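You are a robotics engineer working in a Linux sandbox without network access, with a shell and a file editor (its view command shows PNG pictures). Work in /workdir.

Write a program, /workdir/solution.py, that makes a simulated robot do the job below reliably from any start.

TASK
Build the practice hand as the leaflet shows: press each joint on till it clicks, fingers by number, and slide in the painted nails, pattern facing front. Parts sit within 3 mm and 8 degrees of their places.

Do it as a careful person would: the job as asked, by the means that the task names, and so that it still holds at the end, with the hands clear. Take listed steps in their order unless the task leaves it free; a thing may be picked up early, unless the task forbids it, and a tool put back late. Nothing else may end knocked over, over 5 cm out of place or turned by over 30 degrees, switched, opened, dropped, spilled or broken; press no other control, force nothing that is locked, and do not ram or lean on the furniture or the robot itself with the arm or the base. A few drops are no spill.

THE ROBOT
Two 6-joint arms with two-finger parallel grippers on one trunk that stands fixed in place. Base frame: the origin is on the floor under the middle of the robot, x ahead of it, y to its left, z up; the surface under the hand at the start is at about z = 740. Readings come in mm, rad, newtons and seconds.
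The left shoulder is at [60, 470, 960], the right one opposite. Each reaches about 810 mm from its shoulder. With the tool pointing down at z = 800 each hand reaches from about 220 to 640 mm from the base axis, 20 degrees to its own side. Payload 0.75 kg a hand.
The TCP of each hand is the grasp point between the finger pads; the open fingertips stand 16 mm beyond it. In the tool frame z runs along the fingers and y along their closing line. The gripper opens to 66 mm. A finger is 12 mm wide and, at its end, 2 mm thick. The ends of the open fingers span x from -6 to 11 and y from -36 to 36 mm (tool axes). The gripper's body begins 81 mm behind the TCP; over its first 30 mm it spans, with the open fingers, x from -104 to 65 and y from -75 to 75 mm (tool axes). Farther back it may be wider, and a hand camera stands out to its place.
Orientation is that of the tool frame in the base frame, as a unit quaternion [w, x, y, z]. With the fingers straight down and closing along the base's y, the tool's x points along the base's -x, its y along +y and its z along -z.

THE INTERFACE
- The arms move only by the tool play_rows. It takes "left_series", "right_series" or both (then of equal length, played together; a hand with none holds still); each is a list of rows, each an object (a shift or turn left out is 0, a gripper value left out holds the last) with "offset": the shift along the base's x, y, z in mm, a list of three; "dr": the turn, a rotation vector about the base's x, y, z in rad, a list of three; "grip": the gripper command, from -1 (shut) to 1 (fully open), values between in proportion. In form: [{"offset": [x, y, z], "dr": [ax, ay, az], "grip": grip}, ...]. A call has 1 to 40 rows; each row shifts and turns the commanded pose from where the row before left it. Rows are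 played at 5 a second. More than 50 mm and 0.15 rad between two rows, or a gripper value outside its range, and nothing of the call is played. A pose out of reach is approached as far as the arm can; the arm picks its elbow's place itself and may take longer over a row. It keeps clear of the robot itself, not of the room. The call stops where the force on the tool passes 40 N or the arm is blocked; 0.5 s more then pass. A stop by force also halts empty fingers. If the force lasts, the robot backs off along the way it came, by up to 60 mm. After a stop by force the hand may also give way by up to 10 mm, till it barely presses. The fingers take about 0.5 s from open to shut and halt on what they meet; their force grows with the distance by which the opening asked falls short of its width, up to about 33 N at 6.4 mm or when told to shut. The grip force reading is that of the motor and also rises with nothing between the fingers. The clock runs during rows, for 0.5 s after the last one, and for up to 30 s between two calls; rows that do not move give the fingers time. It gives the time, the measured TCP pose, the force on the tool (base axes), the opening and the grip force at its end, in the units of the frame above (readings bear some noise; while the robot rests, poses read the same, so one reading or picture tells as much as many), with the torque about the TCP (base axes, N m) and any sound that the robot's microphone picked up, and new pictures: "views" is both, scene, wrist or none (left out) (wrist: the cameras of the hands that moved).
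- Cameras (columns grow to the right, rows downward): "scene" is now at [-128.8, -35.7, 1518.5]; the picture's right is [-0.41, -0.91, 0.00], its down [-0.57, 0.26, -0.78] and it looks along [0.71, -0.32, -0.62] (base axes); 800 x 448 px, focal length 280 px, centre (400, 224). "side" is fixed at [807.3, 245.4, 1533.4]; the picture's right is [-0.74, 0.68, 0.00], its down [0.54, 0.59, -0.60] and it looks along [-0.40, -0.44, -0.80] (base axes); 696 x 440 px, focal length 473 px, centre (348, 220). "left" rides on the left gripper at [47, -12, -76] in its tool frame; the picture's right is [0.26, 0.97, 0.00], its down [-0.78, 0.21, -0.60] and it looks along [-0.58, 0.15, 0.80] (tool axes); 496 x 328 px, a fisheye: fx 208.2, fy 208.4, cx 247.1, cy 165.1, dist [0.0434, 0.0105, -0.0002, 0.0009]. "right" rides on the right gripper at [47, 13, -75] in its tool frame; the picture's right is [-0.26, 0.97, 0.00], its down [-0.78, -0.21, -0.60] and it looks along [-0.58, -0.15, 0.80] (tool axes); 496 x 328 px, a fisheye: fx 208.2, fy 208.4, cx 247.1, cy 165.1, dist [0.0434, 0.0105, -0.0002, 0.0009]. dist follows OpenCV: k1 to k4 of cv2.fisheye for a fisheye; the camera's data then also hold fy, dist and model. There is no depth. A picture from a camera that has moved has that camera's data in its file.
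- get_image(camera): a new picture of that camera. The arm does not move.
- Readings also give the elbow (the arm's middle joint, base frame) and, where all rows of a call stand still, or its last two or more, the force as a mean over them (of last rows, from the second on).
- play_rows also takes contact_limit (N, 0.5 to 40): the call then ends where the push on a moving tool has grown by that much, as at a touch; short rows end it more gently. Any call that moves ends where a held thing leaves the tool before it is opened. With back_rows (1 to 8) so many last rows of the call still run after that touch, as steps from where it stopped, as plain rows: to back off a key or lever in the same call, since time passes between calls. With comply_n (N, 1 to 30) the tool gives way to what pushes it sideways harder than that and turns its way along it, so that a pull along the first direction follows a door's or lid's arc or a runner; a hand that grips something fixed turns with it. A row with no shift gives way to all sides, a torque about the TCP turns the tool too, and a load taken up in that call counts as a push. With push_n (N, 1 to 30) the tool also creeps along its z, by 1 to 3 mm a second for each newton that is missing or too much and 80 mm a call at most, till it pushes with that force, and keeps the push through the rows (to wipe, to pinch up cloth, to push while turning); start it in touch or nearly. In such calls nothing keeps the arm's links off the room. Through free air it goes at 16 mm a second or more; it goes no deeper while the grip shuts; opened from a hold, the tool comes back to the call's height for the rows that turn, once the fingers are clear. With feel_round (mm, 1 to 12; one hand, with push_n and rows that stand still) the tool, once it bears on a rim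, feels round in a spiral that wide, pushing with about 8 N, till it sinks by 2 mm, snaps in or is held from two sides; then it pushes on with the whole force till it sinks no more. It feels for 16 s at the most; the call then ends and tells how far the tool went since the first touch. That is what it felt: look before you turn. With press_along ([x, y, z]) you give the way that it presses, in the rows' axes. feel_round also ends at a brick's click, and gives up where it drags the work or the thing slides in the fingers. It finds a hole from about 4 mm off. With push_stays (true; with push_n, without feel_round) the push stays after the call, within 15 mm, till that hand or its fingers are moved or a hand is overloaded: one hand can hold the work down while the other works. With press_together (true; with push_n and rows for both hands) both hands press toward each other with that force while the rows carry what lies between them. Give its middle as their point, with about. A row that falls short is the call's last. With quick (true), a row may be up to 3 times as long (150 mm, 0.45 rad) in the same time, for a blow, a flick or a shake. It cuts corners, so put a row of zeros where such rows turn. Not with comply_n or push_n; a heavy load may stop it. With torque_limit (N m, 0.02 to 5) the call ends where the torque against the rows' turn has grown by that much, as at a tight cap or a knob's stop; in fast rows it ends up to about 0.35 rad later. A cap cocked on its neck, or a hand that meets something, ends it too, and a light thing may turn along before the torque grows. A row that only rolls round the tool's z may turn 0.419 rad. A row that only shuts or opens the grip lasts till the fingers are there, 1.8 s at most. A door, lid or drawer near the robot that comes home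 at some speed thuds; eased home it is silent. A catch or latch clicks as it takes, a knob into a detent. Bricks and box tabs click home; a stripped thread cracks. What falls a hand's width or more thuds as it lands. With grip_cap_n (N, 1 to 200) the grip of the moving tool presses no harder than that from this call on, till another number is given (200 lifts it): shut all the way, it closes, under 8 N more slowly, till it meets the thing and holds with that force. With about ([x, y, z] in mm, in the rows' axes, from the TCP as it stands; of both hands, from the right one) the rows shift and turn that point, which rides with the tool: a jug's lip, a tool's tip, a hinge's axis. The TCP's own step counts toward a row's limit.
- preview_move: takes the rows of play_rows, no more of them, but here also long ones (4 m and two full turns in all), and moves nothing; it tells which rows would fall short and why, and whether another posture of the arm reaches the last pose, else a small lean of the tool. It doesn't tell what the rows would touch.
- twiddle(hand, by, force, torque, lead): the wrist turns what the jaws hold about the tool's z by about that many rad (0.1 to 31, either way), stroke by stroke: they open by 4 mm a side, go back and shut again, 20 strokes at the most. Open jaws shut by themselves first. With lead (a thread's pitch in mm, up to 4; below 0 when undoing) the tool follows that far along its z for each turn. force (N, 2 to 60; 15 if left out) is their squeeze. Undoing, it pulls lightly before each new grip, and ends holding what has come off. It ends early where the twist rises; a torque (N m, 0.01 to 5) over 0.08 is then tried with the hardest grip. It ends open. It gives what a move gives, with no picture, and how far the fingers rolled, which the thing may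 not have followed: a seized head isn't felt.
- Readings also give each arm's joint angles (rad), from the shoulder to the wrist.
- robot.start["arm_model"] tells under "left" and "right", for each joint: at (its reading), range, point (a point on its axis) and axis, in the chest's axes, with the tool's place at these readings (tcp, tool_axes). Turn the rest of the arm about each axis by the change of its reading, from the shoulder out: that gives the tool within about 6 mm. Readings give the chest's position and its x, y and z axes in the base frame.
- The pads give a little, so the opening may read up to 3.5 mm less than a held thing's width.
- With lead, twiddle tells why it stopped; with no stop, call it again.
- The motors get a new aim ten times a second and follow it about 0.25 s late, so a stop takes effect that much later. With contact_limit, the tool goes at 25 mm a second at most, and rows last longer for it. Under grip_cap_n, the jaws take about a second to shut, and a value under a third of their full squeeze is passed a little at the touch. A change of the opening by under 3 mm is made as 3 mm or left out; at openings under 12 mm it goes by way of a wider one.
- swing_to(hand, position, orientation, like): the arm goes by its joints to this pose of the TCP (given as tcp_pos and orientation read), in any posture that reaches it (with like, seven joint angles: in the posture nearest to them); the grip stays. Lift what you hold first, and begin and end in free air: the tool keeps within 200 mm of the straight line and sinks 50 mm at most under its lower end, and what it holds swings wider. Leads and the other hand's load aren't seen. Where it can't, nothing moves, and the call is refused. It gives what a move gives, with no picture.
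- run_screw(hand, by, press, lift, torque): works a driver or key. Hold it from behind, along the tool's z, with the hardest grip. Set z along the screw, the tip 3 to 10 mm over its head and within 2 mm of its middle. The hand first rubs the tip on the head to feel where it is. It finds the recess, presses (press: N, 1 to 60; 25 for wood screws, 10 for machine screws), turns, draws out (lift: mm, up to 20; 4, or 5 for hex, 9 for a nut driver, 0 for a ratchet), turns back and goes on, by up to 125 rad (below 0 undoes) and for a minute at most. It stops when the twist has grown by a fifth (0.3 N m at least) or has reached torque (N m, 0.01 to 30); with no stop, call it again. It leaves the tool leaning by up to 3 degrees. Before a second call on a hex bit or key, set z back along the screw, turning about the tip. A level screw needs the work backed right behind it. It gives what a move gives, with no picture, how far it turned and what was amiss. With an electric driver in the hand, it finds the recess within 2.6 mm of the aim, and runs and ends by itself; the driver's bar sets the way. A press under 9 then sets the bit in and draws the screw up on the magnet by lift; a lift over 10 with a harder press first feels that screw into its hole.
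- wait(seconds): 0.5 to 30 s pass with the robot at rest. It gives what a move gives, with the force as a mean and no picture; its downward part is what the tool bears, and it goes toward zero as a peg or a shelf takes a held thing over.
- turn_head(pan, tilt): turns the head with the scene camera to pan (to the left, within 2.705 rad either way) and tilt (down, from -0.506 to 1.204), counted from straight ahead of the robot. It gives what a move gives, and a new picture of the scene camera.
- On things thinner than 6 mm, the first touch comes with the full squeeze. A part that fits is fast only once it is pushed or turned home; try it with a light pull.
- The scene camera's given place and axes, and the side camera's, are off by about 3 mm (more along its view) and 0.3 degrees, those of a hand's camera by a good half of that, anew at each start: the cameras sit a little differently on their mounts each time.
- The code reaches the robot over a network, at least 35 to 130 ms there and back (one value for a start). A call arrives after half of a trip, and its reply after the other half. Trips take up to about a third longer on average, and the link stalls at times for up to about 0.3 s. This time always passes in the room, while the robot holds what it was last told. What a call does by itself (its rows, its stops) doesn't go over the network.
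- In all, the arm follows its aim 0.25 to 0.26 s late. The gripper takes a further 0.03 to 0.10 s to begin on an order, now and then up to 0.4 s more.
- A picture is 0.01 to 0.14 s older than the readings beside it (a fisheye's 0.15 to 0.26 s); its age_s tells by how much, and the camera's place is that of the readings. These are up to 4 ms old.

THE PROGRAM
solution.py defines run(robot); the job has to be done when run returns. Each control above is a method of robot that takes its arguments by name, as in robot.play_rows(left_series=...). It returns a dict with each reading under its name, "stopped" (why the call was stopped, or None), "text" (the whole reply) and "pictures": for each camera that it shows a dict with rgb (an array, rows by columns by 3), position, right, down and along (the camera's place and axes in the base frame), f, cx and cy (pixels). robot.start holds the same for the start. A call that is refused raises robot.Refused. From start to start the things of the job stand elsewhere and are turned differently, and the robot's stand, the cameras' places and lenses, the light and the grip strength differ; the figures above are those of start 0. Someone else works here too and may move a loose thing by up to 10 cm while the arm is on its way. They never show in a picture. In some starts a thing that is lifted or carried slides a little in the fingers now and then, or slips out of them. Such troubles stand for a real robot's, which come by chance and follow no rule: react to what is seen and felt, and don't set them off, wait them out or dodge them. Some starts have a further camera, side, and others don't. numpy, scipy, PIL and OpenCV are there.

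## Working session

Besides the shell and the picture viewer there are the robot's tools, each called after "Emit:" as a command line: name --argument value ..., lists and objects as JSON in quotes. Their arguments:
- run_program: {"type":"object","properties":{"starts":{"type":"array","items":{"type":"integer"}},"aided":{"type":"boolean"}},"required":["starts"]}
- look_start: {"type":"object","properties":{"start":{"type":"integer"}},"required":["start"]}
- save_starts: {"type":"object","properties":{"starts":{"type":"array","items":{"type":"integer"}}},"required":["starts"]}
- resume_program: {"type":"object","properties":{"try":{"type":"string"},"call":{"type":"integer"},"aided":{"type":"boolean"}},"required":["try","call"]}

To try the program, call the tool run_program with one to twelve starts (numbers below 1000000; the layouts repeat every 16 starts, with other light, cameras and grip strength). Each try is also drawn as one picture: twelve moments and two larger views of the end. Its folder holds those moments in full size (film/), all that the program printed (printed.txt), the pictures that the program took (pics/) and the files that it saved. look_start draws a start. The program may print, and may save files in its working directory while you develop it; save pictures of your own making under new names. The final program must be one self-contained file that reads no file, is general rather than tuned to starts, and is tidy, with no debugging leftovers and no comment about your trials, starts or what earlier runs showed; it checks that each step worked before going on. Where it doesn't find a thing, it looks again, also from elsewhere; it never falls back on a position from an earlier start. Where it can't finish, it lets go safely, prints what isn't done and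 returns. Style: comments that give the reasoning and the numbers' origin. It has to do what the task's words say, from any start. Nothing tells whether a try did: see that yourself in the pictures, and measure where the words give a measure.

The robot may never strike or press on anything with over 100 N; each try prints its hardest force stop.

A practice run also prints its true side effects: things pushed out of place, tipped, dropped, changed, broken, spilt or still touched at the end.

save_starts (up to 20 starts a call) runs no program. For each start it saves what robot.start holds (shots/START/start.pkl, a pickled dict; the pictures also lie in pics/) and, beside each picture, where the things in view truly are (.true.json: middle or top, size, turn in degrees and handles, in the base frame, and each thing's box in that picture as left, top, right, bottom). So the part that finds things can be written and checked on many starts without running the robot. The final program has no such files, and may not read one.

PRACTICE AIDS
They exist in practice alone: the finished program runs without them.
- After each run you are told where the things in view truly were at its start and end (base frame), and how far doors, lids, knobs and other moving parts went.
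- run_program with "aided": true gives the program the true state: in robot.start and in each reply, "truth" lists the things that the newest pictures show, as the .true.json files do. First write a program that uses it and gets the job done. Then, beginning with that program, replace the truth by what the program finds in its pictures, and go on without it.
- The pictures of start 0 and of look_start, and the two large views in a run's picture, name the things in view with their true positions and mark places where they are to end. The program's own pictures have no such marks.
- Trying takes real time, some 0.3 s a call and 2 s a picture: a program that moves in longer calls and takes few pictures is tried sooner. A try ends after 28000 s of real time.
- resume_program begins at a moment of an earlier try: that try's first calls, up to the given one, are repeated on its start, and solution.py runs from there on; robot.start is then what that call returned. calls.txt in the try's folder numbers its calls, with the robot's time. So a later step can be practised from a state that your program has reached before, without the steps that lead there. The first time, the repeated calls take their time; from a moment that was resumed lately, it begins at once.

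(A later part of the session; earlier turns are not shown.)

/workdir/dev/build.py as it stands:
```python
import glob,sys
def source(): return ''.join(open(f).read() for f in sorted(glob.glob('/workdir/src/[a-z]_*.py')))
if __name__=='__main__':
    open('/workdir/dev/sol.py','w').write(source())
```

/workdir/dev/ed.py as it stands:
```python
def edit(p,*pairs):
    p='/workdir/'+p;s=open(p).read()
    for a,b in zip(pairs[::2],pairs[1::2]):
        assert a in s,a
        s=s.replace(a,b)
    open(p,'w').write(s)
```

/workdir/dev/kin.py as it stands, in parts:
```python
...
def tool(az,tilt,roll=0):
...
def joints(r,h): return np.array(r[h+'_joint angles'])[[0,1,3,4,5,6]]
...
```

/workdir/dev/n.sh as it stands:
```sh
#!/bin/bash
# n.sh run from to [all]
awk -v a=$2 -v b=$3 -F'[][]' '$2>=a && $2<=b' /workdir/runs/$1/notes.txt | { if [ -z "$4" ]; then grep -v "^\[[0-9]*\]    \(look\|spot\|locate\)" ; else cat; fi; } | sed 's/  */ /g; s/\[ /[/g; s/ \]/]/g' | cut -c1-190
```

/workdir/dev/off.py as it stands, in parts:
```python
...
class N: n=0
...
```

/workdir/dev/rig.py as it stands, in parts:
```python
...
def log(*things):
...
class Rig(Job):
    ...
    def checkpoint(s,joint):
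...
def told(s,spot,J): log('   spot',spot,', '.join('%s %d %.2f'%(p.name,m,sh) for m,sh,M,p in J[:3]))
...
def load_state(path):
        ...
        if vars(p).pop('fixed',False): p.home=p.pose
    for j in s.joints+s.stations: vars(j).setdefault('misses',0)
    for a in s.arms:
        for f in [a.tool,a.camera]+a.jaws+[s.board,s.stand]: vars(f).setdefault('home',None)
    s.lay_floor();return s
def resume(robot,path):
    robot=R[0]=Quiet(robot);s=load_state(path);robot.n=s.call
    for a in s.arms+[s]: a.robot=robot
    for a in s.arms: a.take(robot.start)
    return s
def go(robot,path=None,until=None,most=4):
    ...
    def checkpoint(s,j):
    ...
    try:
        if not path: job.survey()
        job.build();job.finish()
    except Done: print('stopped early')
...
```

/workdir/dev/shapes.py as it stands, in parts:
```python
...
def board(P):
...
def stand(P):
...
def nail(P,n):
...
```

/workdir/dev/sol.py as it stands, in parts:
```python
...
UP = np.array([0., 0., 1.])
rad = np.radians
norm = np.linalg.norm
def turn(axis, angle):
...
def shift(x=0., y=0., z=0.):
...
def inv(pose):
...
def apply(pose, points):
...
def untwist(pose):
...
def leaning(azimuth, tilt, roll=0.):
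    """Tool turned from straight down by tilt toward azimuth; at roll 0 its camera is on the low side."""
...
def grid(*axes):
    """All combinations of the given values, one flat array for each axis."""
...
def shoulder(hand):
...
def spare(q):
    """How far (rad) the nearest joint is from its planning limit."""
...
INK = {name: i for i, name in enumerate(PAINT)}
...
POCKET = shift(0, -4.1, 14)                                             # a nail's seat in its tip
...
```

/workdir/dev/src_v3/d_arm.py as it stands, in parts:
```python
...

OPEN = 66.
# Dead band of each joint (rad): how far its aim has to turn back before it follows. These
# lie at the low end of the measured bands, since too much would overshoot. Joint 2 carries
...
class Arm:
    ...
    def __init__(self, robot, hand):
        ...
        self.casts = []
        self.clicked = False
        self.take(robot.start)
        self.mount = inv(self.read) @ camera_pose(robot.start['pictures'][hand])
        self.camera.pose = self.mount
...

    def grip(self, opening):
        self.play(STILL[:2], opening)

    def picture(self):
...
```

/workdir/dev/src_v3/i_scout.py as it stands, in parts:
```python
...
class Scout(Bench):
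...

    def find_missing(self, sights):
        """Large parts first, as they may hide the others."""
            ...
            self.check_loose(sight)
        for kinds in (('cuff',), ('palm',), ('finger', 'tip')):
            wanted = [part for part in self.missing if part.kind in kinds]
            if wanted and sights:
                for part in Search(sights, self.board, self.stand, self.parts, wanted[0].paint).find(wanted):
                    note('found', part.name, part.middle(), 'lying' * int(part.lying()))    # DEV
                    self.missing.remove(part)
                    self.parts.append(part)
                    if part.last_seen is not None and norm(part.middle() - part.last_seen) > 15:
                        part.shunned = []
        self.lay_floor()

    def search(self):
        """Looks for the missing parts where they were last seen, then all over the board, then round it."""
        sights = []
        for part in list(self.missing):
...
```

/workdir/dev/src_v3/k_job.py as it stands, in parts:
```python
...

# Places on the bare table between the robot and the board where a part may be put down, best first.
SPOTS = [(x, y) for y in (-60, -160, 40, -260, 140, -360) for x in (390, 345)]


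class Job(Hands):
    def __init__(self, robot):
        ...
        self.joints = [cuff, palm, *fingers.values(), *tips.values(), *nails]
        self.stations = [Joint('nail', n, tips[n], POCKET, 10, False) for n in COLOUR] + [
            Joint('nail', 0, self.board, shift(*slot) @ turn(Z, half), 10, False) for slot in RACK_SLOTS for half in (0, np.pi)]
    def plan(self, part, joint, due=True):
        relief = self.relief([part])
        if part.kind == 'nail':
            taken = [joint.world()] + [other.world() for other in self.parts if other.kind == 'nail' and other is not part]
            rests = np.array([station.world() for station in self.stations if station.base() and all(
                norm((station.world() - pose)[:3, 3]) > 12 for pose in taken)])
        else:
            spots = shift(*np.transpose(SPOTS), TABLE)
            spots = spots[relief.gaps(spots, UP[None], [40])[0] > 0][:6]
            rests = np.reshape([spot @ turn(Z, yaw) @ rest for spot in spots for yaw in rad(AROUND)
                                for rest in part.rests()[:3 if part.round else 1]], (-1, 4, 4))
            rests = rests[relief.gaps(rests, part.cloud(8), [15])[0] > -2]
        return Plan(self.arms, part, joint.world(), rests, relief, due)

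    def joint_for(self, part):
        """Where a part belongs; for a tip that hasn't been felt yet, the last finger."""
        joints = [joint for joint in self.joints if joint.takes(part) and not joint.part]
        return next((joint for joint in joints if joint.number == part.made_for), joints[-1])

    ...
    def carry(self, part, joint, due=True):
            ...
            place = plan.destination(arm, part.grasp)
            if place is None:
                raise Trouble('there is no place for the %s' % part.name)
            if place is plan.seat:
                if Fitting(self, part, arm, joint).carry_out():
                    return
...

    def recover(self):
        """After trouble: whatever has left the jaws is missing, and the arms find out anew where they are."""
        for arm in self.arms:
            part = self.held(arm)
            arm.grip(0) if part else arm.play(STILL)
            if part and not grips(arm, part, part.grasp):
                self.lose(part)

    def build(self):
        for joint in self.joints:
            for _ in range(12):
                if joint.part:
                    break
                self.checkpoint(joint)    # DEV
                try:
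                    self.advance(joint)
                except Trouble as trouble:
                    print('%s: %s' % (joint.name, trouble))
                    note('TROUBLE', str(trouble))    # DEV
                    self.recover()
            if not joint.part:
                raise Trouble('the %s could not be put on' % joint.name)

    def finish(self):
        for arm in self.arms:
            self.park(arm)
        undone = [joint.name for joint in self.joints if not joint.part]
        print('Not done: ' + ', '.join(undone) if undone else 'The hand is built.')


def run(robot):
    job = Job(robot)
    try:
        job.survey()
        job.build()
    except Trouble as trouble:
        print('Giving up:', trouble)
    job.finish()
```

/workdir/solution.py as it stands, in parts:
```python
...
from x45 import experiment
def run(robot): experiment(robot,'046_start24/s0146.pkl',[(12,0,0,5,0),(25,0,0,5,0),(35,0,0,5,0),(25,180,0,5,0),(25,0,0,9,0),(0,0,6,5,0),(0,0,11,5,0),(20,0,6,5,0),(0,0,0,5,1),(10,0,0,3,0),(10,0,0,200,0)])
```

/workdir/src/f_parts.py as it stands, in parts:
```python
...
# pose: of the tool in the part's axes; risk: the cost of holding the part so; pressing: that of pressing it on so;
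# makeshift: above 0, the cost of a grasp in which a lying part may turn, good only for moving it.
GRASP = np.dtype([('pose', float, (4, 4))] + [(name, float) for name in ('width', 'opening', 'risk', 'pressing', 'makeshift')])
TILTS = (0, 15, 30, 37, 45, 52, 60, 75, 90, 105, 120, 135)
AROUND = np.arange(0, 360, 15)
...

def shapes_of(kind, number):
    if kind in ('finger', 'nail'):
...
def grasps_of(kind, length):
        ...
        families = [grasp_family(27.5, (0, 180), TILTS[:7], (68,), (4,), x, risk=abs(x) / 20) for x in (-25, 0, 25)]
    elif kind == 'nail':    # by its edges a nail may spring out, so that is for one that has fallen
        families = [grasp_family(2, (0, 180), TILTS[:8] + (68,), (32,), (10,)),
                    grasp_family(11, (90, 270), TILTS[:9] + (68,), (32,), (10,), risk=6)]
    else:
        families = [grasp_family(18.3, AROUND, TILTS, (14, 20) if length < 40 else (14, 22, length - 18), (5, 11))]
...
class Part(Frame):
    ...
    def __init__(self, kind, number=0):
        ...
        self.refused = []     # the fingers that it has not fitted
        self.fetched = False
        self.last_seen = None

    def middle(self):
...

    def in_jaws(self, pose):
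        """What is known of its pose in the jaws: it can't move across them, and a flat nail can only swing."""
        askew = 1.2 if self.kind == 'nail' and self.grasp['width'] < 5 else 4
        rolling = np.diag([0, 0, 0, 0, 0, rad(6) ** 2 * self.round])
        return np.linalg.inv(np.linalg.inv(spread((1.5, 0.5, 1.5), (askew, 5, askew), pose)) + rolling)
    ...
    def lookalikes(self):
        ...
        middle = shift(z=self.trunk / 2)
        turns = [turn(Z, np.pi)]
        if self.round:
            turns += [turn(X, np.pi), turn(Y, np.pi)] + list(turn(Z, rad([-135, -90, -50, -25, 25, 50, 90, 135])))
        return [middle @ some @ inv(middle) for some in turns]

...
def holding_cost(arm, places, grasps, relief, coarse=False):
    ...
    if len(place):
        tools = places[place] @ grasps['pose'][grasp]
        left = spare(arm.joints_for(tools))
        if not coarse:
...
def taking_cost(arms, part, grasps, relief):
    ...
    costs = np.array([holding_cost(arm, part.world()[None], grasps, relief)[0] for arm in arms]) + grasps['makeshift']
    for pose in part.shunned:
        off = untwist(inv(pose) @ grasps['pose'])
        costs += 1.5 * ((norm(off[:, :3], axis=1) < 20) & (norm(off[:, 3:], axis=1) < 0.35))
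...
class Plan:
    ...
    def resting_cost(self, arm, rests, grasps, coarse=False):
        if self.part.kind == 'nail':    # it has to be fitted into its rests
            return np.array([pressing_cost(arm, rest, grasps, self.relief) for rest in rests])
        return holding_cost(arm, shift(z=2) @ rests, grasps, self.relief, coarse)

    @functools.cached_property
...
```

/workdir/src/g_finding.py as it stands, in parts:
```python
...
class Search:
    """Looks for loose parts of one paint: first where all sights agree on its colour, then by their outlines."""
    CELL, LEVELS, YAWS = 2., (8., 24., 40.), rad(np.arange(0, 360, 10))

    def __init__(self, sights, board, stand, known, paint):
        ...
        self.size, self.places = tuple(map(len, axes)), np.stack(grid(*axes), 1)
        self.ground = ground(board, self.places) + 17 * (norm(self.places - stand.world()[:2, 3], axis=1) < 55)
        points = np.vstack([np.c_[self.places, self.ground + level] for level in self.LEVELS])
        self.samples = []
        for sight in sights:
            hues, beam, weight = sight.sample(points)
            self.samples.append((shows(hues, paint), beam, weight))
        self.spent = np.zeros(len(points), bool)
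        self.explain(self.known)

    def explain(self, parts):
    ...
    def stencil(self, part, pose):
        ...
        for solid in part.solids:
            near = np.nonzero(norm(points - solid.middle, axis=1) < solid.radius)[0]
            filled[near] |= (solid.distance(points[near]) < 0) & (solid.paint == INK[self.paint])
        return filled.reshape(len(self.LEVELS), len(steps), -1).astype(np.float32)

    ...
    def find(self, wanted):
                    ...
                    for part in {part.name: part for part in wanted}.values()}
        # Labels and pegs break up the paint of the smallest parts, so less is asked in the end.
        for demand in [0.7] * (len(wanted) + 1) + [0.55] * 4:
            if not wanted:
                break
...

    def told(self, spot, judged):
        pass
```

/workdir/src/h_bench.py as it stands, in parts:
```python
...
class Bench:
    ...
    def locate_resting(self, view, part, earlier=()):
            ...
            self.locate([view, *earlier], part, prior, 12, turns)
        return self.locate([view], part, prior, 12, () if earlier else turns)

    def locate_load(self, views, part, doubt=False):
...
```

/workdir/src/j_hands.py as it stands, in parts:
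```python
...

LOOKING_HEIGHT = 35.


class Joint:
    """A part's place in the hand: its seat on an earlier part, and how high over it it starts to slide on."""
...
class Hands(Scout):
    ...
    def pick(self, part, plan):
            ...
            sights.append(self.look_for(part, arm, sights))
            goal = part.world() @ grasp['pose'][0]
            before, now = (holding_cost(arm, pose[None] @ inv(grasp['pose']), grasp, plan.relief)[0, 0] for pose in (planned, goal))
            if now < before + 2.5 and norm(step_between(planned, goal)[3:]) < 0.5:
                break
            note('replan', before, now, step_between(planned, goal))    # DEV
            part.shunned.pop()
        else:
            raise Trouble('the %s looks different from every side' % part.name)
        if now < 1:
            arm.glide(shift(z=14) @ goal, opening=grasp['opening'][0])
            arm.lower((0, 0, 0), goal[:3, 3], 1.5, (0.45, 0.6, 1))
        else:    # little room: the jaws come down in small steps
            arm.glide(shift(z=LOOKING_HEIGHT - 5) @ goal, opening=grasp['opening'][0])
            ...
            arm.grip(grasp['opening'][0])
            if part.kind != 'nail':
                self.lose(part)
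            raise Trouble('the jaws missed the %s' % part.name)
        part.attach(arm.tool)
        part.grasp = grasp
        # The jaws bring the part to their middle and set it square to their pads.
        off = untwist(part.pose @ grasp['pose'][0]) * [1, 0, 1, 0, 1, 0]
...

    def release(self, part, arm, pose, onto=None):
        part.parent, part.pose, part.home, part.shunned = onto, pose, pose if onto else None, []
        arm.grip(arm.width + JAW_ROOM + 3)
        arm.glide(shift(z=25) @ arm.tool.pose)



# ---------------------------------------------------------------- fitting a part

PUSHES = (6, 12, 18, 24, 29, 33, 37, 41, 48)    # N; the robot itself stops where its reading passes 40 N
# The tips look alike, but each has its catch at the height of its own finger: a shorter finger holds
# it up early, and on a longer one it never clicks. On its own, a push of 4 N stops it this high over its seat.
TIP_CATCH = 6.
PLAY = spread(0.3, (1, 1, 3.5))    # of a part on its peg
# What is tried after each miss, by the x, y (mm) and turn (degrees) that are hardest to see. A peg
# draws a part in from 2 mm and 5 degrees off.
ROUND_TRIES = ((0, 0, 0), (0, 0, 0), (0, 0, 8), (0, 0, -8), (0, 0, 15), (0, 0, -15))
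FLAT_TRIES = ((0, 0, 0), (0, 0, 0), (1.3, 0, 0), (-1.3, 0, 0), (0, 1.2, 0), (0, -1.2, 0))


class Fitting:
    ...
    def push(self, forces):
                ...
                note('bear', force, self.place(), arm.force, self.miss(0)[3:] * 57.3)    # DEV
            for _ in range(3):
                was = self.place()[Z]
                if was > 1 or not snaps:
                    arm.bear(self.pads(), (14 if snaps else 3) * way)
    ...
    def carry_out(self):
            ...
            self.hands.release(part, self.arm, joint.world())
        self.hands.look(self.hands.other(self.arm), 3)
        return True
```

```bash
cd /workdir && cp -r src dev/src_v4 && python - <<'E'
import sys;sys.path.insert(0,'dev')
from ed import edit
edit('src/d_arm.py',"""    def grip(self, opening):
        self.play(STILL[:2], opening)
""","""    def touch_down(self, point):
        \"\"\"Lowers a point of the tool till it lags 2 mm behind its aim, then lets it rest there with 1 N.\"\"\"
        self.brace()
        owed = 0
        for _ in range(12):
            was = self.at(point)[Z]
            self.nudge(-1.5 * UP, point)
            owed = max(0, owed + 1.5 - (was - self.at(point)[Z]))
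            if owed > 2:
                break
        self.bear(point, -UP)

    def grip(self, opening, squeeze=None):
        \"\"\"The squeeze (N) lasts till another is given.\"\"\"
        if squeeze in (None, self.squeeze):
            return self.play(STILL[:2], opening)
        self.squeeze = squeeze
        self.play(STILL * 2, opening, grip_cap_n=squeeze)
""","""        self.clicked = False
        self.take(robot.start)""","""        self.clicked = False
        self.squeeze = FULL_SQUEEZE
        self.take(robot.start)""","""OPEN = 66.
""","""OPEN, FULL_SQUEEZE = 66., 200
""")
edit('src/f_parts.py',"""# makeshift: above 0, the cost of a grasp in which a lying part may turn, good only for moving it.
GRASP = np.dtype([('pose', float, (4, 4))] + [(name, float) for name in ('width', 'opening', 'risk', 'pressing', 'makeshift')])
""","""# makeshift: above 0, the cost of a grasp in which a lying part may turn, good only for moving it;
# pinch: 1 where the ends of the jaws are to rest on the ground.
GRASP = np.dtype([('pose', float, (4, 4))] + [(name, float) for name in (
    'width', 'opening', 'risk', 'pressing', 'makeshift', 'pinch')])
""","""def shapes_of(kind, number):""","""def pinches():
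    \"\"\"Grasps of a fallen nail by its edges or, just to move it, by its ends.

    It is only 2 mm high, so both jaws have to touch the ground; their ends are 12 mm wide.
    \"\"\"
    face, spin, pitch = grid((-90, 90), (0, 90, 180, 270), (-32, -25, -18, -10, 0, 10, 18, 25, 32))
    by_ends = spin % 180 == 0
    grasps = np.zeros(len(face), GRASP)
    grasps['pose'] = (shift(z=np.where(by_ends, 19, 29)) @ turn(X, rad(face)) @ turn(Z, rad(spin)) @ shift(z=-0.9)
                      @ leaning(0, pitch) @ shift(-PAD_MIDDLE - 6 * np.sign(pitch), 0, -16))
    camera_high, downward = grasps['pose'][:, Z, X] > 0, -grasps['pose'][:, Z, Z]    # once the nail is upright
    grasps['pressing'] = np.where(downward > 0.15, 1.5 * camera_high + 1 - downward, np.inf)
    grasps['width'], grasps['pinch'], grasps['risk'] = np.where(by_ends, 38, 12), 1, 1.5 + (pitch / 25) ** 4 / 2
    grasps['opening'] = grasps['width'] + JAW_ROOM
    return grasps


def shapes_of(kind, number):""","""    elif kind == 'nail':    # by its edges a nail may spring out, so that is for one that has fallen
        families = [grasp_family(2, (0, 180), TILTS[:8] + (68,), (32,), (10,)),
                    grasp_family(11, (90, 270), TILTS[:9] + (68,), (32,), (10,), risk=6)]
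""","""    elif kind == 'nail':
        families = [grasp_family(2, (0, 180), TILTS[:8] + (68,), (32,), (10,)), pinches()]
""","""        turns = [turn(Z, np.pi)]
        if self.round:
            turns += [turn(X, np.pi), turn(Y, np.pi)] + list(turn(Z, rad([-135, -90, -50, -25, 25, 50, 90, 135])))
""","""        turns = [turn(axis, np.pi) for axis in (Z, X, Y)]
        if self.round:
            turns += list(turn(Z, rad([-135, -90, -50, -25, 25, 50, 90, 135])))
""","""        tools = places[place] @ grasps['pose'][grasp]
""","""        tools = shift(z=2.5 * grasps['pinch'][grasp]) @ places[place] @ grasps['pose'][grasp]
""","""    for pose in part.shunned:
        off =""","""    if not part.lying():
        costs[:, grasps['pinch'] > 0] = np.inf
    for pose in part.shunned:
        off =""","""        if self.part.kind == 'nail':    # it has to be fitted into its rests
            return np.array([pressing_cost(arm, rest, grasps, self.relief) for rest in rests])
        return holding_cost(arm, shift(z=2) @ rests, grasps, self.relief, coarse)
""","""        costs = holding_cost(arm, shift(z=2) @ rests, grasps, self.relief, coarse)
        if self.part.kind == 'nail':    # it has to be fitted into its upright rests
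            for k in np.nonzero(rests[:, Z, Z] > 0.7)[0]:
                costs[k] = pressing_cost(arm, rests[k], grasps, self.relief)
        return costs
""","""        for _ in range(3):
            values = REGRASP + (resting + np.minimum(self.pressing, onward)[:, None]).min((0, 2))
""","""        taking = np.where((self.rests[:, Z, Z, None] > 0.7) & (self.part.grasps['pinch'] > 0), np.inf, resting)
        for _ in range(3):
            values = REGRASP + (taking + np.minimum(self.pressing, onward)[:, None]).min((0, 2))
""","""        self.fetched = False
""","""        self.fetched = False
        self.troubles = 0     # since it was last taken
""","""        askew = 1.2 if self.kind == 'nail' and self.grasp['width'] < 5 else 4
""","""        askew = 1.2 if self.kind == 'nail' and not self.grasp['pinch'] else 4
""")
edit('src/g_finding.py',"""    CELL, LEVELS, YAWS = 2., (8., 24., 40.), rad(np.arange(0, 360, 10))
""","""    CELL, YAWS = 2., rad(np.arange(0, 360, 10))
    LEVELS, SWELL = (8., 24., 40.), 0    # heights over the ground at which colours are compared; mm added to a part
    DEMANDS = 0.7, 0.55                  # labels and pegs break up the paint, so less is asked in the end
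""","""        self.ground = ground(board, self.places) + 17 * (norm(self.places - stand.world()[:2, 3], axis=1) < 55)
        points = np.vstack([np.c_[self.places, self.ground + level] for level in self.LEVELS])
        self.samples = []
        for sight in sights:
            hues, beam, weight = sight.sample(points)
            self.samples.append((shows(hues, paint), beam, weight))
        self.spent = np.zeros(len(points), bool)
        self.explain(self.known)
""","""        self.ground = self.heights(stand)
        points = np.vstack([np.c_[self.places, self.ground + level] for level in self.LEVELS])
        self.samples = [self.sample(sight, points) for sight in sights]
        self.spent = np.zeros(len(points), bool)
        self.explain(self.known)

    def heights(self, stand):
        return ground(self.board, self.places) + 17 * (norm(self.places - stand.world()[:2, 3], axis=1) < 55)

    def sample(self, sight, points):
        hues, beam, weight = sight.sample(points)
        return shows(hues, self.paint), beam, weight
""","""            near = np.nonzero(norm(points - solid.middle, axis=1) < solid.radius)[0]
            filled[near] |= (solid.distance(points[near]) < 0) & (solid.paint == INK[self.paint])
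""","""            near = np.nonzero(norm(points - solid.middle, axis=1) < solid.radius)[0]
            filled[near] |= (solid.distance(points[near]) < self.SWELL) & (solid.paint == part.solids[0].paint)
""","""        # Labels and pegs break up the paint of the smallest parts, so less is asked in the end.
        for demand in [0.7] * (len(wanted) + 1) + [0.55] * 4:
""","""        for demand in np.repeat(self.DEMANDS, (len(wanted) + 1, 4)):
""","""    def told(self, spot, judged):
        pass
""","""    def told(self, spot, judged): pass    # DEV


class NailSearch(Search):
    \"\"\"The same for a nail: it lies flat, perhaps on the rack, unless it has dropped into a slot.\"\"\"
    LEVELS, SWELL, DEMANDS = (1.,), 1., (0.45, 0.25)    # pattern and gloss hide much of its colour

    def heights(self, stand):
        local = apply(inv(self.board.world()), np.c_[self.places, np.zeros(len(self.places))])
        return super().heights(stand) + 11.6 * (np.abs(local[:, :2] - (190, 63)) < (97, 10)).all(1)

    def sample(self, sight, points):
        if self.paint in HUES:
            return super().sample(sight, points)
        # The thumb's nail has no colour, but it is lighter than what is round it.
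        hues, beam, weight = sight.sample(points)
        light = np.uint8(sight.image[::sight.STRIDE, ::sight.STRIDE].mean(2))
        return (light > 1.08 * cv2.medianBlur(light, 21)).ravel()[beam] & (norm(hues, axis=1) < 0.12), beam, weight

    def find(self, wanted):
        (nail,), last = wanted, wanted[0].pose
        slots = [self.board.pose @ shift(*slot) for slot in RACK_SLOTS] + [
            part.world() @ POCKET for part in self.known if part.kind == 'tip' and part.parent]
        for slot in slots:
            if norm(slot[:3, 3] - last[:3, 3]) < 35:
                merit, share, _ = self.judge(nail, slot @ turn(Z, np.pi * (slot[:3, Y] @ last[:3, Y] < 0)))
                if share > 0.6 and merit > 20:
                    return wanted
        for solid in nail.solids:    # lying, the grey one catches the light
            solid.paint = INK[nail.paint.replace('grey', 'white')]
        found = super().find(wanted)
        nail.pose = nail.pose if found else last
        return found
""")
edit('src/i_scout.py',"""            if wanted and sights:
                for part in Search(sights, self.board, self.stand, self.parts, wanted[0].paint).find(wanted):
                    note('found', part.name, part.middle(), 'lying' * int(part.lying()))    # DEV
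                    self.missing.remove(part)
                    self.parts.append(part)
                    if part.last_seen is not None and norm(part.middle() - part.last_seen) > 15:
                        part.shunned = []
        self.lay_floor()
""","""            if wanted and sights:
                method = NailSearch if paint in COLOUR.values() else Search
                for part in method(sights, self.board, self.stand, self.parts, paint).find(wanted):
                    note('found', part.name, part.middle(), 'lying' * int(part.lying()))    # DEV
                    self.missing.remove(part)
                    self.parts.append(part)
                    if part.last_seen is not None and norm(part.middle() - part.last_seen) > 15:
                        part.shunned = []
                    if part.kind == 'nail' and part.lying():
                        self.examine(part)
        self.lay_floor()
""","""        for kinds in (('cuff',), ('palm',), ('finger', 'tip')):
            wanted = [part for part in self.missing if part.kind in kinds]
""","""        for names in [('cuff',), ('palm',), ('finger', 'tip')] + [('nail %d' % n,) for n in COLOUR]:
            wanted = [part for part in self.missing if part.name.startswith(names)]
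""","""                method = NailSearch if paint in COLOUR.values() else Search
                for part in method(sights, self.board, self.stand, self.parts, paint).find(wanted):
""","""                method = NailSearch if wanted[0].kind == 'nail' else Search
                for part in method(sights, self.board, self.stand, self.parts, wanted[0].paint).find(wanted):
""","""    def find_missing(self, sights):""","""    def examine(self, nail):
        \"\"\"Tells which way round a fallen nail lies.

        Its pattern shows through, so only the curve of its ends tells its front; that takes close, slanting looks.
        \"\"\"
        arm = min(self.arms, key=lambda arm: norm(nail.middle() - shoulder(arm.hand)))
        sights = [self.sight_of(arm, nail.middle(), azimuth, 28, 0, 140) for azimuth in (-70, -20, 30, 80)]
        sights, guess, fits = [sight for sight in sights if sight], nail.pose, []
        for sight in sights:
            sight.bodies = sight.fixtures + self.parts
        for some in [np.eye(4)] + nail.lookalikes():
            fit = fit_guess(sights, nail, guess @ some, leeway(guess @ some, 3, 8, 2))
            if fit.share() > FOUND:
                fits.append((np.minimum(np.square(fit.misses), 1).mean(), nail.pose))
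        note('examine', len(sights), *['%.2f' % fit[0] ** .5 for fit in fits])    # DEV
        nail.pose = min(fits, key=lambda pair: pair[0])[1] if fits else guess

    def find_missing(self, sights):""")
edit('src/j_hands.py',"""            goal = part.world() @ grasp['pose'][0]
            arm.lower((0, 0, 0), goal[:3, 3], 1.5)
        arm.grip(0)
""","""            goal = part.world() @ grasp['pose'][0]
            arm.lower((0, 0, 0), goal[:3, 3] + short, 1.5)
        if grasp['pinch']:
            arm.touch_down((PAD_MIDDLE, 0, 16))
        arm.grip(0, 5 if grasp['pinch'] else FULL_SQUEEZE)    # squeezed hard by its edges, a nail springs out
""","""        if now < 1:
            arm.glide(shift(z=14) @ goal, opening=grasp['opening'][0])
            arm.lower((0, 0, 0), goal[:3, 3], 1.5, (0.45, 0.6, 1))
""","""        short = 3.5 * UP * grasp['pinch']    # the ground is found by touch
        if now < 1:
            arm.glide(shift(z=14) @ goal, opening=grasp['opening'][0])
            arm.lower((0, 0, 0), goal[:3, 3] + short, 1.5, (0.45, 0.6, 1))
""","""            if part.kind != 'nail':
                self.lose(part)
""","""            if part.kind != 'nail' or part.lying():
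                self.lose(part)
""","""        part.grasp = grasp
""","""        part.grasp, part.troubles = grasp, 0
""","""    def release(self, part, arm, pose, onto=None):""","""    def let_go(self, part, arm):
        \"\"\"Lays a part on the bare table as it comes, the jaws pointing down; it has to be found anew.\"\"\"
        tools = shift(*np.transpose(SPOTS), TABLE) @ leaning(0, 0)
        tools = tools[(self.relief([part]).gaps(tools, -UP[None], [50])[0] > 0) & (spare(arm.joints_for(tools)) > 0)]
        if not len(tools):
            raise Trouble('there is no place for the %s' % part.name)
        reach = max(16, apply(part.pose, part.cloud(4))[:, Z].max())
        self.put_down(part, arm, shift(z=reach + 3) @ tools[0] @ part.pose)
        self.lose(part)

    def release(self, part, arm, pose, onto=None):""","""LOOKING_HEIGHT = 35.
""","""LOOKING_HEIGHT = 35.
# Places on the bare table between the robot and the board where a part may be put down, best first.
SPOTS = [(x, y) for y in (-60, -160, 40, -260, 140, -360) for x in (390, 345)]
""","""        arm.glide(shift(z=25) @ arm.tool.pose)



""","""        arm.glide(shift(z=25) @ arm.tool.pose)

    def confirm(self, joint, views):
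        \"\"\"Whether a part is still on its joint. A nail that has left it or ridden up has to be put in anew.\"\"\"
        part = joint.part
        if part.kind != 'nail':
            return self.locate(views, part, lambda pose: PLAY)
        seen = self.locate(views, part, lambda pose: spread((0.7, 0.7, 4), (3, 3, 2)))
        off = untwist(inv(joint.seat) @ part.pose)
        note('confirm', part.name, seen, off)    # DEV
        if not seen or norm(off[:3]) > 2.6 or norm(off[3:]) > rad(7):
            joint.part = part.home = None
            part.attach(None) if seen else self.lose(part)
        return joint.part is not None


""","""        self.hands.look(self.hands.other(self.arm), 3)
        return True
""","""        view = self.hands.look(self.hands.other(self.arm), 3)
        if joint.final and part.kind == 'nail':    # it has no catch, and the jaws may have lifted it
            if not self.hands.confirm(joint, [view, self.hands.look(self.arm)]):
                raise Trouble('the %s has not stayed in' % part.name)
        return True
""")
edit('src/k_job.py',"""# Places on the bare table between the robot and the board where a part may be put down, best first.
SPOTS = [(x, y) for y in (-60, -160, 40, -260, 140, -360) for x in (390, 345)]


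""","","""        if part.kind == 'nail':
            taken = [joint.world()] + [other.world() for other in self.parts if other.kind == 'nail' and other is not part]
            rests = np.array([station.world() for station in self.stations if station.base() and all(
                norm((station.world() - pose)[:3, 3]) > 12 for pose in taken)])
        else:
            spots = shift(*np.transpose(SPOTS), TABLE)
            spots = spots[relief.gaps(spots, UP[None], [40])[0] > 0][:6]
            rests = np.reshape([spot @ turn(Z, yaw) @ rest for spot in spots for yaw in rad(AROUND)
                                for rest in part.rests()[:3 if part.round else 1]], (-1, 4, 4))
            rests = rests[relief.gaps(rests, part.cloud(8), [15])[0] > -2]
        return""","""        spots = shift(*np.transpose(SPOTS), TABLE)
        spots = spots[relief.gaps(spots, UP[None], [40])[0] > 0][:6]
        ways = part.rests()[1:] if part.kind == 'nail' else part.rests()[:3 if part.round else 1]
        rests = np.reshape([spot @ turn(Z, yaw) @ way for spot in spots for yaw in rad(AROUND) for way in ways], (-1, 4, 4))
        rests = rests[relief.gaps(rests, part.cloud(8), [15])[0] > -2]
        if part.kind == 'nail':    # it is only laid down if it has been lying
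            fallen = part.grasp['pinch'][0] if self.holder(part) else part.lying()
            taken = [joint.world()] + [other.world() for other in self.parts if other.kind == 'nail' and other is not part]
            rests = np.array([station.world() for station in self.stations if station.base() and all(
                norm((station.world() - pose)[:3, 3]) > 12 for pose in taken)] + list(rests if fallen else ()))
        return""","""            if place is None:
                raise Trouble('there is no place for the %s' % part.name)
""","""            if place is None:
                self.let_go(part, arm)
                raise Trouble('the %s was in the jaws the wrong way' % part.name)
""","""            if part.kind == 'nail':
                Fitting""","""            if part.kind == 'nail' and place[Z, Z] > 0.7:
                Fitting""")
s=open('src/k_job.py').read()
s=s[:s.index("    def recover(self):")]+'''    def recover(self):
        """After trouble, whatever has left the jaws is missing; a grasp that keeps giving trouble is given up."""
        for arm in self.arms:
            part = self.held(arm)
            arm.grip(0) if part else arm.play(STILL)
            if part:
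                part.troubles += 1
                if not grips(arm, part, part.grasp):
                    self.lose(part)
                elif part.troubles > 4:
                    self.let_go(part, arm)

    def attempt(self, step, *arguments):
        """Takes a step; tells if it went without trouble."""
        try:
            step(*arguments)
            return True
        except (Trouble, self.robot.Refused) as trouble:
            print('Trouble:', trouble)
            note('TROUBLE', str(trouble))    # DEV
            return False

    def build(self):
        """Puts on what isn't on yet. A nail that can't be put in doesn't hold up the others."""
        for joint in self.joints:
            for _ in range(12):
                if joint.part:
                    break
                self.checkpoint(joint)    # DEV
                if not self.attempt(self.advance, joint):
                    self.attempt(self.recover)
            if not joint.part and joint.kind != 'nail':
                raise Trouble('the %s could not be put on' % joint.name)

    def inspect(self):
        """Looks the hand over from the front with both cameras; returns the joints that aren't as they should be."""
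        point = apply(self.stand.world(), (-15, 0, 170))
        sights = [self.sight_of(arm, point, -35, 45, 0, 190) for arm in self.arms]
        sights = [sight for sight in sights if sight]
        for sight in sights:
            sight.bodies = sight.fixtures + self.parts
        return [joint for joint in self.joints if not joint.part or not self.confirm(joint, sights)]

    def work(self):
        self.survey()
        for _ in range(3):
            self.build()
            self.undone = self.inspect()
            if all(joint.part for joint in self.joints):
                break

    def finish(self):
        """Lets go of whatever is still held, and takes the hands out of the way."""
        for arm in self.arms:
            if self.held(arm):
                self.attempt(self.let_go, self.held(arm), arm)
        for arm in self.arms:
            any(self.attempt(self.park, arm) for _ in range(3))
        undone = [joint.name for joint in self.joints if not joint.part or joint in self.undone]
        print('Not done: ' + ', '.join(undone) if undone else 'The hand is built.')


def run(robot):
    job = Job(robot)
    job.attempt(job.work)
    job.finish()
'''
s=s.replace("""        self.stations = [""","""        self.undone = []
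        self.stations = [""")
open('src/k_job.py','w').write(s)
edit('dev/rig.py',"""        if not path: job.survey()
        job.build();job.finish()""","""        if path: job.survey=lambda:None;Rig.survey=lambda s:None;del job.survey
        job.attempt(job.work);job.finish()""","""    for j in s.joints+s.stations: vars(j).setdefault('misses',0)
""","""    for j in s.joints+s.stations: vars(j).setdefault('misses',0)
    vars(s).setdefault('undone',[])
    for p in s.parts+s.missing:
        if p.grasp is not None and 'pinch' not in p.grasp.dtype.names:
            g=np.zeros(1,GRASP)
            for k in p.grasp.dtype.names: g[k]=p.grasp[k]
            p.grasp=g
    for a in s.arms: vars(a).setdefault('squeeze',200)
""")
E
python dev/build.py; cat > dev/t67.py <<'E'
from t60 import *
job=load_state('046_start24/s0146.pkl');S=sights(run,104,146);print(len(S))
for t in T.values(): print(t['centre'],t['yaw'],t['tilt'])
for k,p in enumerate([p for p in job.missing if p.kind=='nail']):
    t=time.time();W=S[4*k:4*k+4];F=NailSearch(W,job.board,job.stand,job.parts,p.paint).find([p]);print(p.name,p.last_seen,bool(F),p.middle(),np.degrees(np.arctan2(p.pose[1,0],p.pose[0,0])),p.pose[2,1:3],'%.1fs'%(time.time()-t))
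E
cd dev; python t67.py
```

```text
20
[484.0, -253.0, 749.0] -64.0 90
[457.0, -327.0, 749.0] -151.0 90
[420.0, -115.0, 745.0] 88.0 77
[382.0, -229.0, 741.0] -92.0 90
[313.0, -165.0, 741.0] -90.0 90
   spot [ 380. -232.] nail 4 152 0.99, nail 4 147 0.99, nail 4 147 1.00
nail 4 [ 388.28 -229.92  783.63] True [ 379.73 -231.92  741.19] 88.7970816597325 [-1.  0.] 0.5s
   spot [ 418. -118.] nail 3 148 0.98, nail 3 141 0.99, nail 3 91 0.86
nail 3 [415.93 -81.38 789.87] True [ 417.48 -116.91  745.06] -91.24658710716652 [-0.97  0.22] 0.5s
   spot [ 600. -252.] nail 1 0 0.00, nail 1 0 0.00, nail 1 0 0.00
   spot [ 600. -162.] nail 1 34 0.97, nail 1 26 1.00, nail 1 12 1.00
nail 1 [ 504.78 -245.14  801.21] True [ 604.35 -161.95  760.74] 176.8077629877793 [ 1.   -0.01] 0.9s
   spot [ 310. -168.] nail 5 144 1.00, nail 5 141 1.00, nail 5 139 0.99
nail 5 [ 324.57 -170.43  817.57] True [ 310.19 -168.07  740.88] 90.54556367856918 [-1. -0.] 0.6s
   spot [ 456. -330.] nail 2 149 1.00, nail 2 149 1.00, nail 2 141 0.98
nail 2 [ 419.81 -320.49  795.07] True [ 454.79 -329.32  748.96] 29.33935215759791 [1.   0.01] 0.6s
```

```bash
cd /workdir && python - <<'E'
import sys;sys.path.insert(0,'dev')
from ed import edit
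edit('src/g_finding.py',"""    def heights(self, stand):
        local = apply(inv(self.board.world()), np.c_[self.places, np.zeros(len(self.places))])
        return super().heights(stand) + 11.6 * (np.abs(local[:, :2] - (190, 63)) < (97, 10)).all(1)
""","""    def off_rack(self):
        local = apply(inv(self.board.world()), np.c_[self.places, np.zeros(len(self.places))])
        return (np.abs(local[:, :2] - (190, 63)) - (97, 10)).max(1)

    def heights(self, stand):
        return super().heights(stand) + 11.6 * (self.off_rack() < 0)
""","""        # The thumb's nail has no colour, but it is lighter than what is round it.
""","""        # The thumb's nail has no colour, but it is lighter than anything round it except the rack.
""","""        return (light > 1.08 * cv2.medianBlur(light, 21)).ravel()[beam] & (norm(hues, axis=1) < 0.12), beam, weight
""","""        lighter = (light > 1.08 * cv2.medianBlur(light, 21)).ravel()[beam]
        return lighter & (norm(hues, axis=1) < 0.12) & (self.off_rack() > 4), beam, weight
""")
E
python dev/build.py; cd dev; python t67.py | grep -v "^\[" | cut -c1-150; cd ..; cat > dev/x46.py <<'E'
from rig import *
def experiment(robot,path):
    "take the fallen nails back to the rack, facing front"
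    job=resume(robot,path)
    try:
        job.search();job.checkpoint(job.joints[0])
        for k,n in enumerate((2,3,1,4,5)):
            J=Joint('nail',n,job.board,shift(*RACK_SLOTS[k]),10)
            for _ in range(5):
                if J.part: break
                if not job.attempt(job.advance,J): job.attempt(job.recover)
            T=[t for t in job.robot.truth if t['name'].endswith('nail')];t=min(T,key=lambda t:norm(t['centre']-J.world()[:3,3]));log('RESULT',n,str((t['centre'],t['yaw'],t['tilt'])));job.checkpoint(J)
    except Exception: print(traceback.format_exc()[-1200:])
E
cat > solution.py <<'E'
import sys; sys.path.insert(0,'/workdir/dev')
from x46 import experiment
def run(robot): experiment(robot,'046_start24/s0146.pkl')
E
```

```text
20
   spot [ 380. -232.] nail 4 152 0.99, nail 4 147 0.99, nail 4 147 1.00
nail 4 [ 388.28 -229.92  783.63] True [ 379.73 -231.92  741.19] 88.7970816597325 [-1.  0.] 0.5s
   spot [ 418. -118.] nail 3 148 0.98, nail 3 141 0.99, nail 3 91 0.86
nail 3 [415.93 -81.38 789.87] True [ 417.48 -116.91  745.06] -91.24658710716652 [-0.97  0.22] 0.7s
   spot [ 762. -262.] nail 1 -55 0.20, nail 1 -55 0.20, nail 1 -64 0.17
   spot [524. -92.] nail 1 -2 0.47, nail 1 -9 0.30, nail 1 -62 0.10
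   spot [ 482. -256.] nail 1 147 1.00, nail 1 145 1.00, nail 1 136 0.98
nail 1 [ 504.78 -245.14  801.21] True [ 482.58 -255.69  749.37] 116.43359263312112 [-1. -0.] 1.3s
   spot [ 310. -168.] nail 5 144 1.00, nail 5 141 1.00, nail 5 139 0.99
nail 5 [ 324.57 -170.43  817.57] True [ 310.19 -168.07  740.88] 90.54556367856918 [-1. -0.] 0.6s
   spot [ 456. -330.] nail 2 149 1.00, nail 2 149 1.00, nail 2 141 0.98
nail 2 [ 419.81 -320.49  795.07] True [ 454.79 -329.32  748.96] 29.33935215759791 [1.   0.01] 0.5s
```

```bash
cd /workdir && python - <<'E'
import sys;sys.path.insert(0,'dev')
from ed import edit
edit('src/g_finding.py',"""        found = super().find(wanted)
""","""        if self.paint not in HUES:    # much else is light, and it can't have got far
            self.spent |= norm(self.places - last[:2, 3], axis=1) > 180
        found = super().find(wanted)
""")
E
python dev/build.py
```

```text
(no output)
```

Emit:
resume_program --try "046_start24" --call 146 --aided true

```text
start 24: the program ran to its end; ended at 535 s after 98 calls; force stops 0; side effects: none; picture: runs/049_start24/film.png
truly, at the start (base frame, mm): wrist cuff middle [485.0, 155.0, 759.0], turned 166.0 degrees; painted nail middle [605.0, -238.0, 769.0], turned -90.0 degrees; painted nail middle [605.0, -198.0, 769.0], turned -90.0 degrees; painted nail middle [605.0, -158.0, 769.0], turned -90.0 degrees; painted nail middle [605.0, -278.0, 769.0], turned -90.0 degrees; practice palm middle [588.0, 138.0, 795.0], turned -90.0 degrees; practice thumb middle [458.0, -363.0, 748.0], turned 130.0 degrees; practice fingertip middle [581.0, -202.0, 757.0], turned 1.0 degrees; practice finger middle [475.0, -158.0, 774.0], turned -90.0 degrees; practice fingertip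 middle [560.0, -162.0, 757.0], turned 41.0 degrees; practice finger middle [475.0, -318.0, 779.0], turned -90.0 degrees; practice fingertip middle [518.0, 50.0, 757.0], turned 162.0 degrees; practice finger middle [475.0, -198.0, 776.0], turned -90.0 degrees; practice fingertip middle [688.0, -198.0, 749.0], turned -179.0 degrees; practice finger middle [475.0, -238.0, 770.0], turned -90.0 degrees; practice fingertip middle [561.0, -277.0, 757.0], turned -116.0 degrees
truly, at the end (base frame, mm): wrist cuff middle [485.0, 155.0, 759.0], turned 166.0 degrees; painted nail middle [439.0, -320.0, 749.0], turned -94.0 degrees; painted nail middle [432.0, -78.0, 747.0], turned -87.0 degrees; painted nail middle [381.0, -228.0, 741.0], turned -89.0 degrees; painted nail middle [311.0, -167.0, 741.0], turned -91.0 degrees; practice palm middle [588.0, 138.0, 795.0], turned -90.0 degrees; practice thumb middle [458.0, -363.0, 748.0], turned 130.0 degrees; practice fingertip middle [580.0, -202.0, 757.0], turned 1.0 degrees; practice finger middle [474.0, -158.0, 774.0], turned -90.0 degrees; practice fingertip middle [560.0, -162.0, 757.0], turned 41.0 degrees; practice finger middle [474.0, -318.0, 779.0], turned -90.0 degrees; practice fingertip middle [518.0, 50.0, 757.0], turned 162.0 degrees; practice finger middle [474.0, -198.0, 776.0], turned -90.0 degrees; practice fingertip middle [688.0, -198.0, 749.0], turned -179.0 degrees; practice finger middle [474.0, -238.0, 770.0], turned -90.0 degrees; practice fingertip middle [560.0, -278.0, 757.0], turned -116.0 degrees
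Trouble: no grasp reaches the nail 2
Trouble: no grasp reaches the nail 2
Trouble: no grasp reaches the nail 2
Trouble: no grasp reaches the nail 2
Trouble: no grasp reaches the nail 2
Trouble: no grasp reaches the nail 3
Trouble: no grasp reaches the nail 3
Trouble: no grasp reaches the nail 3
Trouble: no grasp reaches the nail 3
Trouble: no grasp reaches the nail 3
Trouble: no grasp reaches the nail 1
Trouble: no grasp reaches the nail 1
Trouble: no grasp reaches the nail 1
Trouble: no grasp reaches the nail 1
Trouble: no grasp reaches the nail 1
Trouble: no grasp reaches the nail 4
Trouble: no grasp reaches the nail 4
Trouble: no grasp reaches the nail 4
Trouble: no grasp reaches the nail 4
Trouble: no grasp reaches the nail 4
Trouble: no grasp reaches the nail 5
Trouble: no grasp reaches the nail 5
Trouble: no grasp reaches the nail 5
Trouble: no grasp reaches the nail 5
Trouble: no grasp reaches the nail 5
```

```bash
cd /workdir && dev/n.sh $(ls runs | tail -1) 0 2000 | grep -v "\] to \|\] miss" | cut -c1-170
```

```text
[154] found nail 1 [481.1 -254.5 748.6] lying
[162] examine 4.0 0.19 0.32 0.56 0.50
[162] found nail 2 [438.2 -321.8 748.5] lying
[170] examine 4.0 0.32 0.20 0.48 0.57
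[170] found nail 3 [429. -80.4 746.3] lying
[178] examine 4.0 0.17 0.33 0.59 0.49
[178] found nail 4 [379.2 -231. 741.1] lying
[186] examine 4.0 0.39 0.22 0.49 0.54
[186] found nail 5 [309.2 -170.9 740.5] lying
[194] examine 4.0 0.18 0.30 0.29 0.55
[194] ===== cuff t=465
[194] TROUBLE no grasp reaches the nail 2
[196] TROUBLE no grasp reaches the nail 2
[198] TROUBLE no grasp reaches the nail 2
[200] TROUBLE no grasp reaches the nail 2
[202] TROUBLE no grasp reaches the nail 2
[204] RESULT 2.0 ([432.0, -78.0, 747.0], -87.0, 71)
[204] ===== nail 2 t=478
[204] TROUBLE no grasp reaches the nail 3
[206] TROUBLE no grasp reaches the nail 3
[208] TROUBLE no grasp reaches the nail 3
[210] TROUBLE no grasp reaches the nail 3
[212] TROUBLE no grasp reaches the nail 3
[214] RESULT 3.0 ([439.0, -320.0, 749.0], -94.0, 90)
[214] ===== nail 3 t=492
[214] TROUBLE no grasp reaches the nail 1
[216] TROUBLE no grasp reaches the nail 1
[218] TROUBLE no grasp reaches the nail 1
[220] TROUBLE no grasp reaches the nail 1
[222] TROUBLE no grasp reaches the nail 1
[224] RESULT 1.0 ([439.0, -320.0, 749.0], -94.0, 90)
[224] ===== nail 1 t=506
[224] TROUBLE no grasp reaches the nail 4
[226] TROUBLE no grasp reaches the nail 4
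[228] TROUBLE no grasp reaches the nail 4
[230] TROUBLE no grasp reaches the nail 4
[232] TROUBLE no grasp reaches the nail 4
[234] RESULT 4.0 ([439.0, -320.0, 749.0], -94.0, 90)
[234] ===== nail 4 t=520
[234] TROUBLE no grasp reaches the nail 5
[236] TROUBLE no grasp reaches the nail 5
[238] TROUBLE no grasp reaches the nail 5
[240] TROUBLE no grasp reaches the nail 5
[242] TROUBLE no grasp reaches the nail 5
[244] RESULT 5.0 ([439.0, -320.0, 749.0], -94.0, 90)
[244] ===== nail 5 t=534
```

```bash
cd /workdir && cat > dev/t68.py <<'E'
from off import *
job=load_state('049_start24/s0194.pkl')
for p in job.parts:
    if p.kind=='nail':
        J=Joint('nail',p.number,job.board,shift(*RACK_SLOTS[0]),10);t=time.time();plan=job.plan(p,J)
        tk=taking_cost(job.arms,p,p.grasps,plan.relief)
        print(p.name,p.middle(),'yaw',np.degrees(np.arctan2(p.pose[1,0],p.pose[0,0])).round(),p.pose[2,:3],'take',np.isfinite(tk).sum(),tk.min(),'press',plan.pressing.min(),plan.pressing[:,p.grasps['pinch']>0].min(),'rests',len(plan.rests),np.isfinite(plan.by_rests[0]).sum(),plan.first_grasp()[0],'%.1fs'%(time.time()-t))
E
cd dev; python t68.py
```

```text
nail 1 [ 480.98 -254.68  749.26] yaw 117.0 [-0.01 -1.   -0.01] take 13 1.5007059697663556 press 1.288513360762628 inf rests 296 8 inf 0.4s
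nail 2 [ 437.28 -322.07  749.04] yaw -94.0 [-0. -1. -0.] take 4 2.26968078376669 press 1.288513360762628 inf rests 296 8 inf 0.3s
nail 3 [428.26 -80.8  746.66] yaw -87.0 [ 0.01 -0.95  0.33] take 18 1.5017475729573337 press 1.288513360762628 inf rests 296 8 inf 0.3s
nail 4 [ 379.21 -231.12  741.19] yaw -89.0 [0.14 0.99 0.  ] take 34 1.5000749749214008 press 1.288513360762628 inf rests 296 8 inf 0.3s
nail 5 [ 309.   -170.94  741.09] yaw -90.0 [-0.12  0.99  0.  ] take 31 1.5000195750043508 press 1.288513360762628 inf rests 296 8 inf 0.3s
```

```bash
cd /workdir && python - <<'E'
import sys;sys.path.insert(0,'dev')
from ed import edit
edit('src/f_parts.py',"""    def in_jaws(self, pose):""","""    def settle(self):
        \"\"\"A fallen nail's roll is hard to see; it is taken to have none, and to lie flat unless it is clearly propped up.\"\"\"
        if self.kind == 'nail' and self.lying():
            across, front, along = self.pose[Z, :3]
            middle = shift(z=self.trunk / 2)
            flat = middle @ turn(X, np.arctan(along / front) * (abs(along) < 0.08)) @ inv(middle)
            self.pose = self.pose @ turn(Z, -np.arctan(across / front)) @ flat

    def in_jaws(self, pose):""")
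edit('src/i_scout.py',"""if fits else guess
""","""if fits else guess
        nail.settle()
""")
edit('src/h_bench.py',"""        return self.locate([view], part, prior, 12, () if earlier else turns)
""","""        found = self.locate([view], part, prior, 12, () if earlier else turns)
        part.settle()
        return found
""")
E
python dev/build.py; cat > dev/t68.py <<'E'
from off import *
job=load_state('049_start24/s0194.pkl')
job.parts=[p for p in job.parts if p.kind=='nail']
for p in job.parts:
        p.pose=p.pose@turn(X,.05);p.settle()
        J=Joint('nail',p.number,job.board,shift(*RACK_SLOTS[p.number-1]),10);t=time.time();plan=job.plan(p,J)
        tk=taking_cost(job.arms,p,p.grasps,plan.relief)
        print(p.name,p.middle(),'yaw',np.degrees(np.arctan2(p.pose[1,0],p.pose[0,0])).round(),p.pose[2,:3],'take',np.isfinite(tk).sum(),tk.min(),'press',plan.pressing.min(),plan.pressing[:,p.grasps['pinch']>0].min(),'rests',len(plan.rests),np.isfinite(plan.by_rests[0]).sum(),plan.first_grasp()[0],'%.1fs'%(time.time()-t))
g=pinches();g=g[np.isfinite(g['pressing'])];arm=job.arms[0]
for G in g:
    M=J.world()@G['pose'];print(describe(M),arm.joints_for(M),spare(arm.joints_for(M)),plan.relief.cost(shift(z=2.5)@M[None],21.))
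E
cd dev; python t68.py; ls ../runs/045_start24/s*.pkl | tail -8
```

```text
nail 1 [ 480.99 -254.66  750.2 ] yaw 117.0 [-0. -1. -0.] take 25 1.5000000001200724 press 1.288513360762628 2.8773817403421726 rests 296 206 10.377381740462246 0.4s
nail 2 [ 437.25 -322.07  749.98] yaw -94.0 [-0. -1. -0.] take 32 1.5 press 0.6858278407343035 2.8773817403421726 rests 296 206 4.877381740342173 0.3s
nail 3 [427.93 -80.8  747.54] yaw -87.0 [-0.   -0.93  0.37] take 17 1.5 press 0.37158192552139063 3.034012028267437 rests 296 296 5.037426133791649 0.3s
nail 4 [ 379.23 -231.24  740.26] yaw -89.0 [-0.  1.  0.] take 36 1.5128 press 0.1822022408404854 3.6925658762817166 rests 296 296 12.01287955342536 0.3s
nail 5 [ 309.02 -170.83  740.16] yaw -91.0 [-0.  1.  0.] take 32 1.5128 press 0.2648778097794352 inf rests 296 296 15.100563323709498 0.3s
az-179 t80H [0.19 1.57 0.2  0.52 2.74 0.47] -0.639265583599304 [inf]
az-179 t72H [0.19 1.53 0.2  0.42 2.65 0.38] -0.5452112019484234 [inf]
az-179 t65H [0.19 1.5  0.2  0.35 2.56 0.33] -0.4595646081698148 [inf]
az-179 t58H [0.2  1.47 0.2  0.3  2.47 0.29] -0.371484491080885 [inf]
az-179 t58 [ 0.2   1.46  0.2   0.3   2.48 -2.84] -0.3783378884928297 [inf]
az-179 t65 [ 0.19  1.49  0.2   0.35  2.57 -2.81] -0.4666499682705729 [inf]
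az-179 t72 [ 0.19  1.52  0.2   0.42  2.65 -2.75] -0.5524079442626348 [inf]
az-179 t80 [ 0.19  1.56  0.2   0.53  2.75 -2.67] -0.6463820108556559 [inf]
az0 t58 [ 0.39  0.71  1.9  -2.43  0.55  2.71] -0.029956112568159554 [0.]
az0 t65 [ 0.4   0.75  1.92 -2.54  0.73  2.84] -0.14489663169761435 [0.3]
az0 t72 [ 0.41  0.82  1.93 -2.61  0.91  2.91] -0.2071866542449139 [inf]
az0 t80 [ 0.42  0.9   1.92 -2.65  1.11  2.96] -0.24825673387766578 [inf]
az0 t80H [ 0.42  0.92  1.91 -2.65  1.12 -0.18] -0.24993353593005807 [inf]
az0 t72H [ 0.41  0.83  1.93 -2.61  0.93 -0.22] -0.21109483347039504 [inf]
az0 t65H [ 0.4   0.77  1.93 -2.55  0.75 -0.29] -0.15291594021974753 [inf]
az0 t58H [ 0.39  0.72  1.91 -2.45  0.57 -0.41] -0.04664351562981661 [inf]
../runs/045_start24/s0797.pkl
../runs/045_start24/s0838.pkl
../runs/045_start24/s0873.pkl
../runs/045_start24/s0939.pkl
../runs/045_start24/s1009.pkl
../runs/045_start24/s1079.pkl
../runs/045_start24/s1113.pkl
../runs/045_start24/s1148.pkl
```

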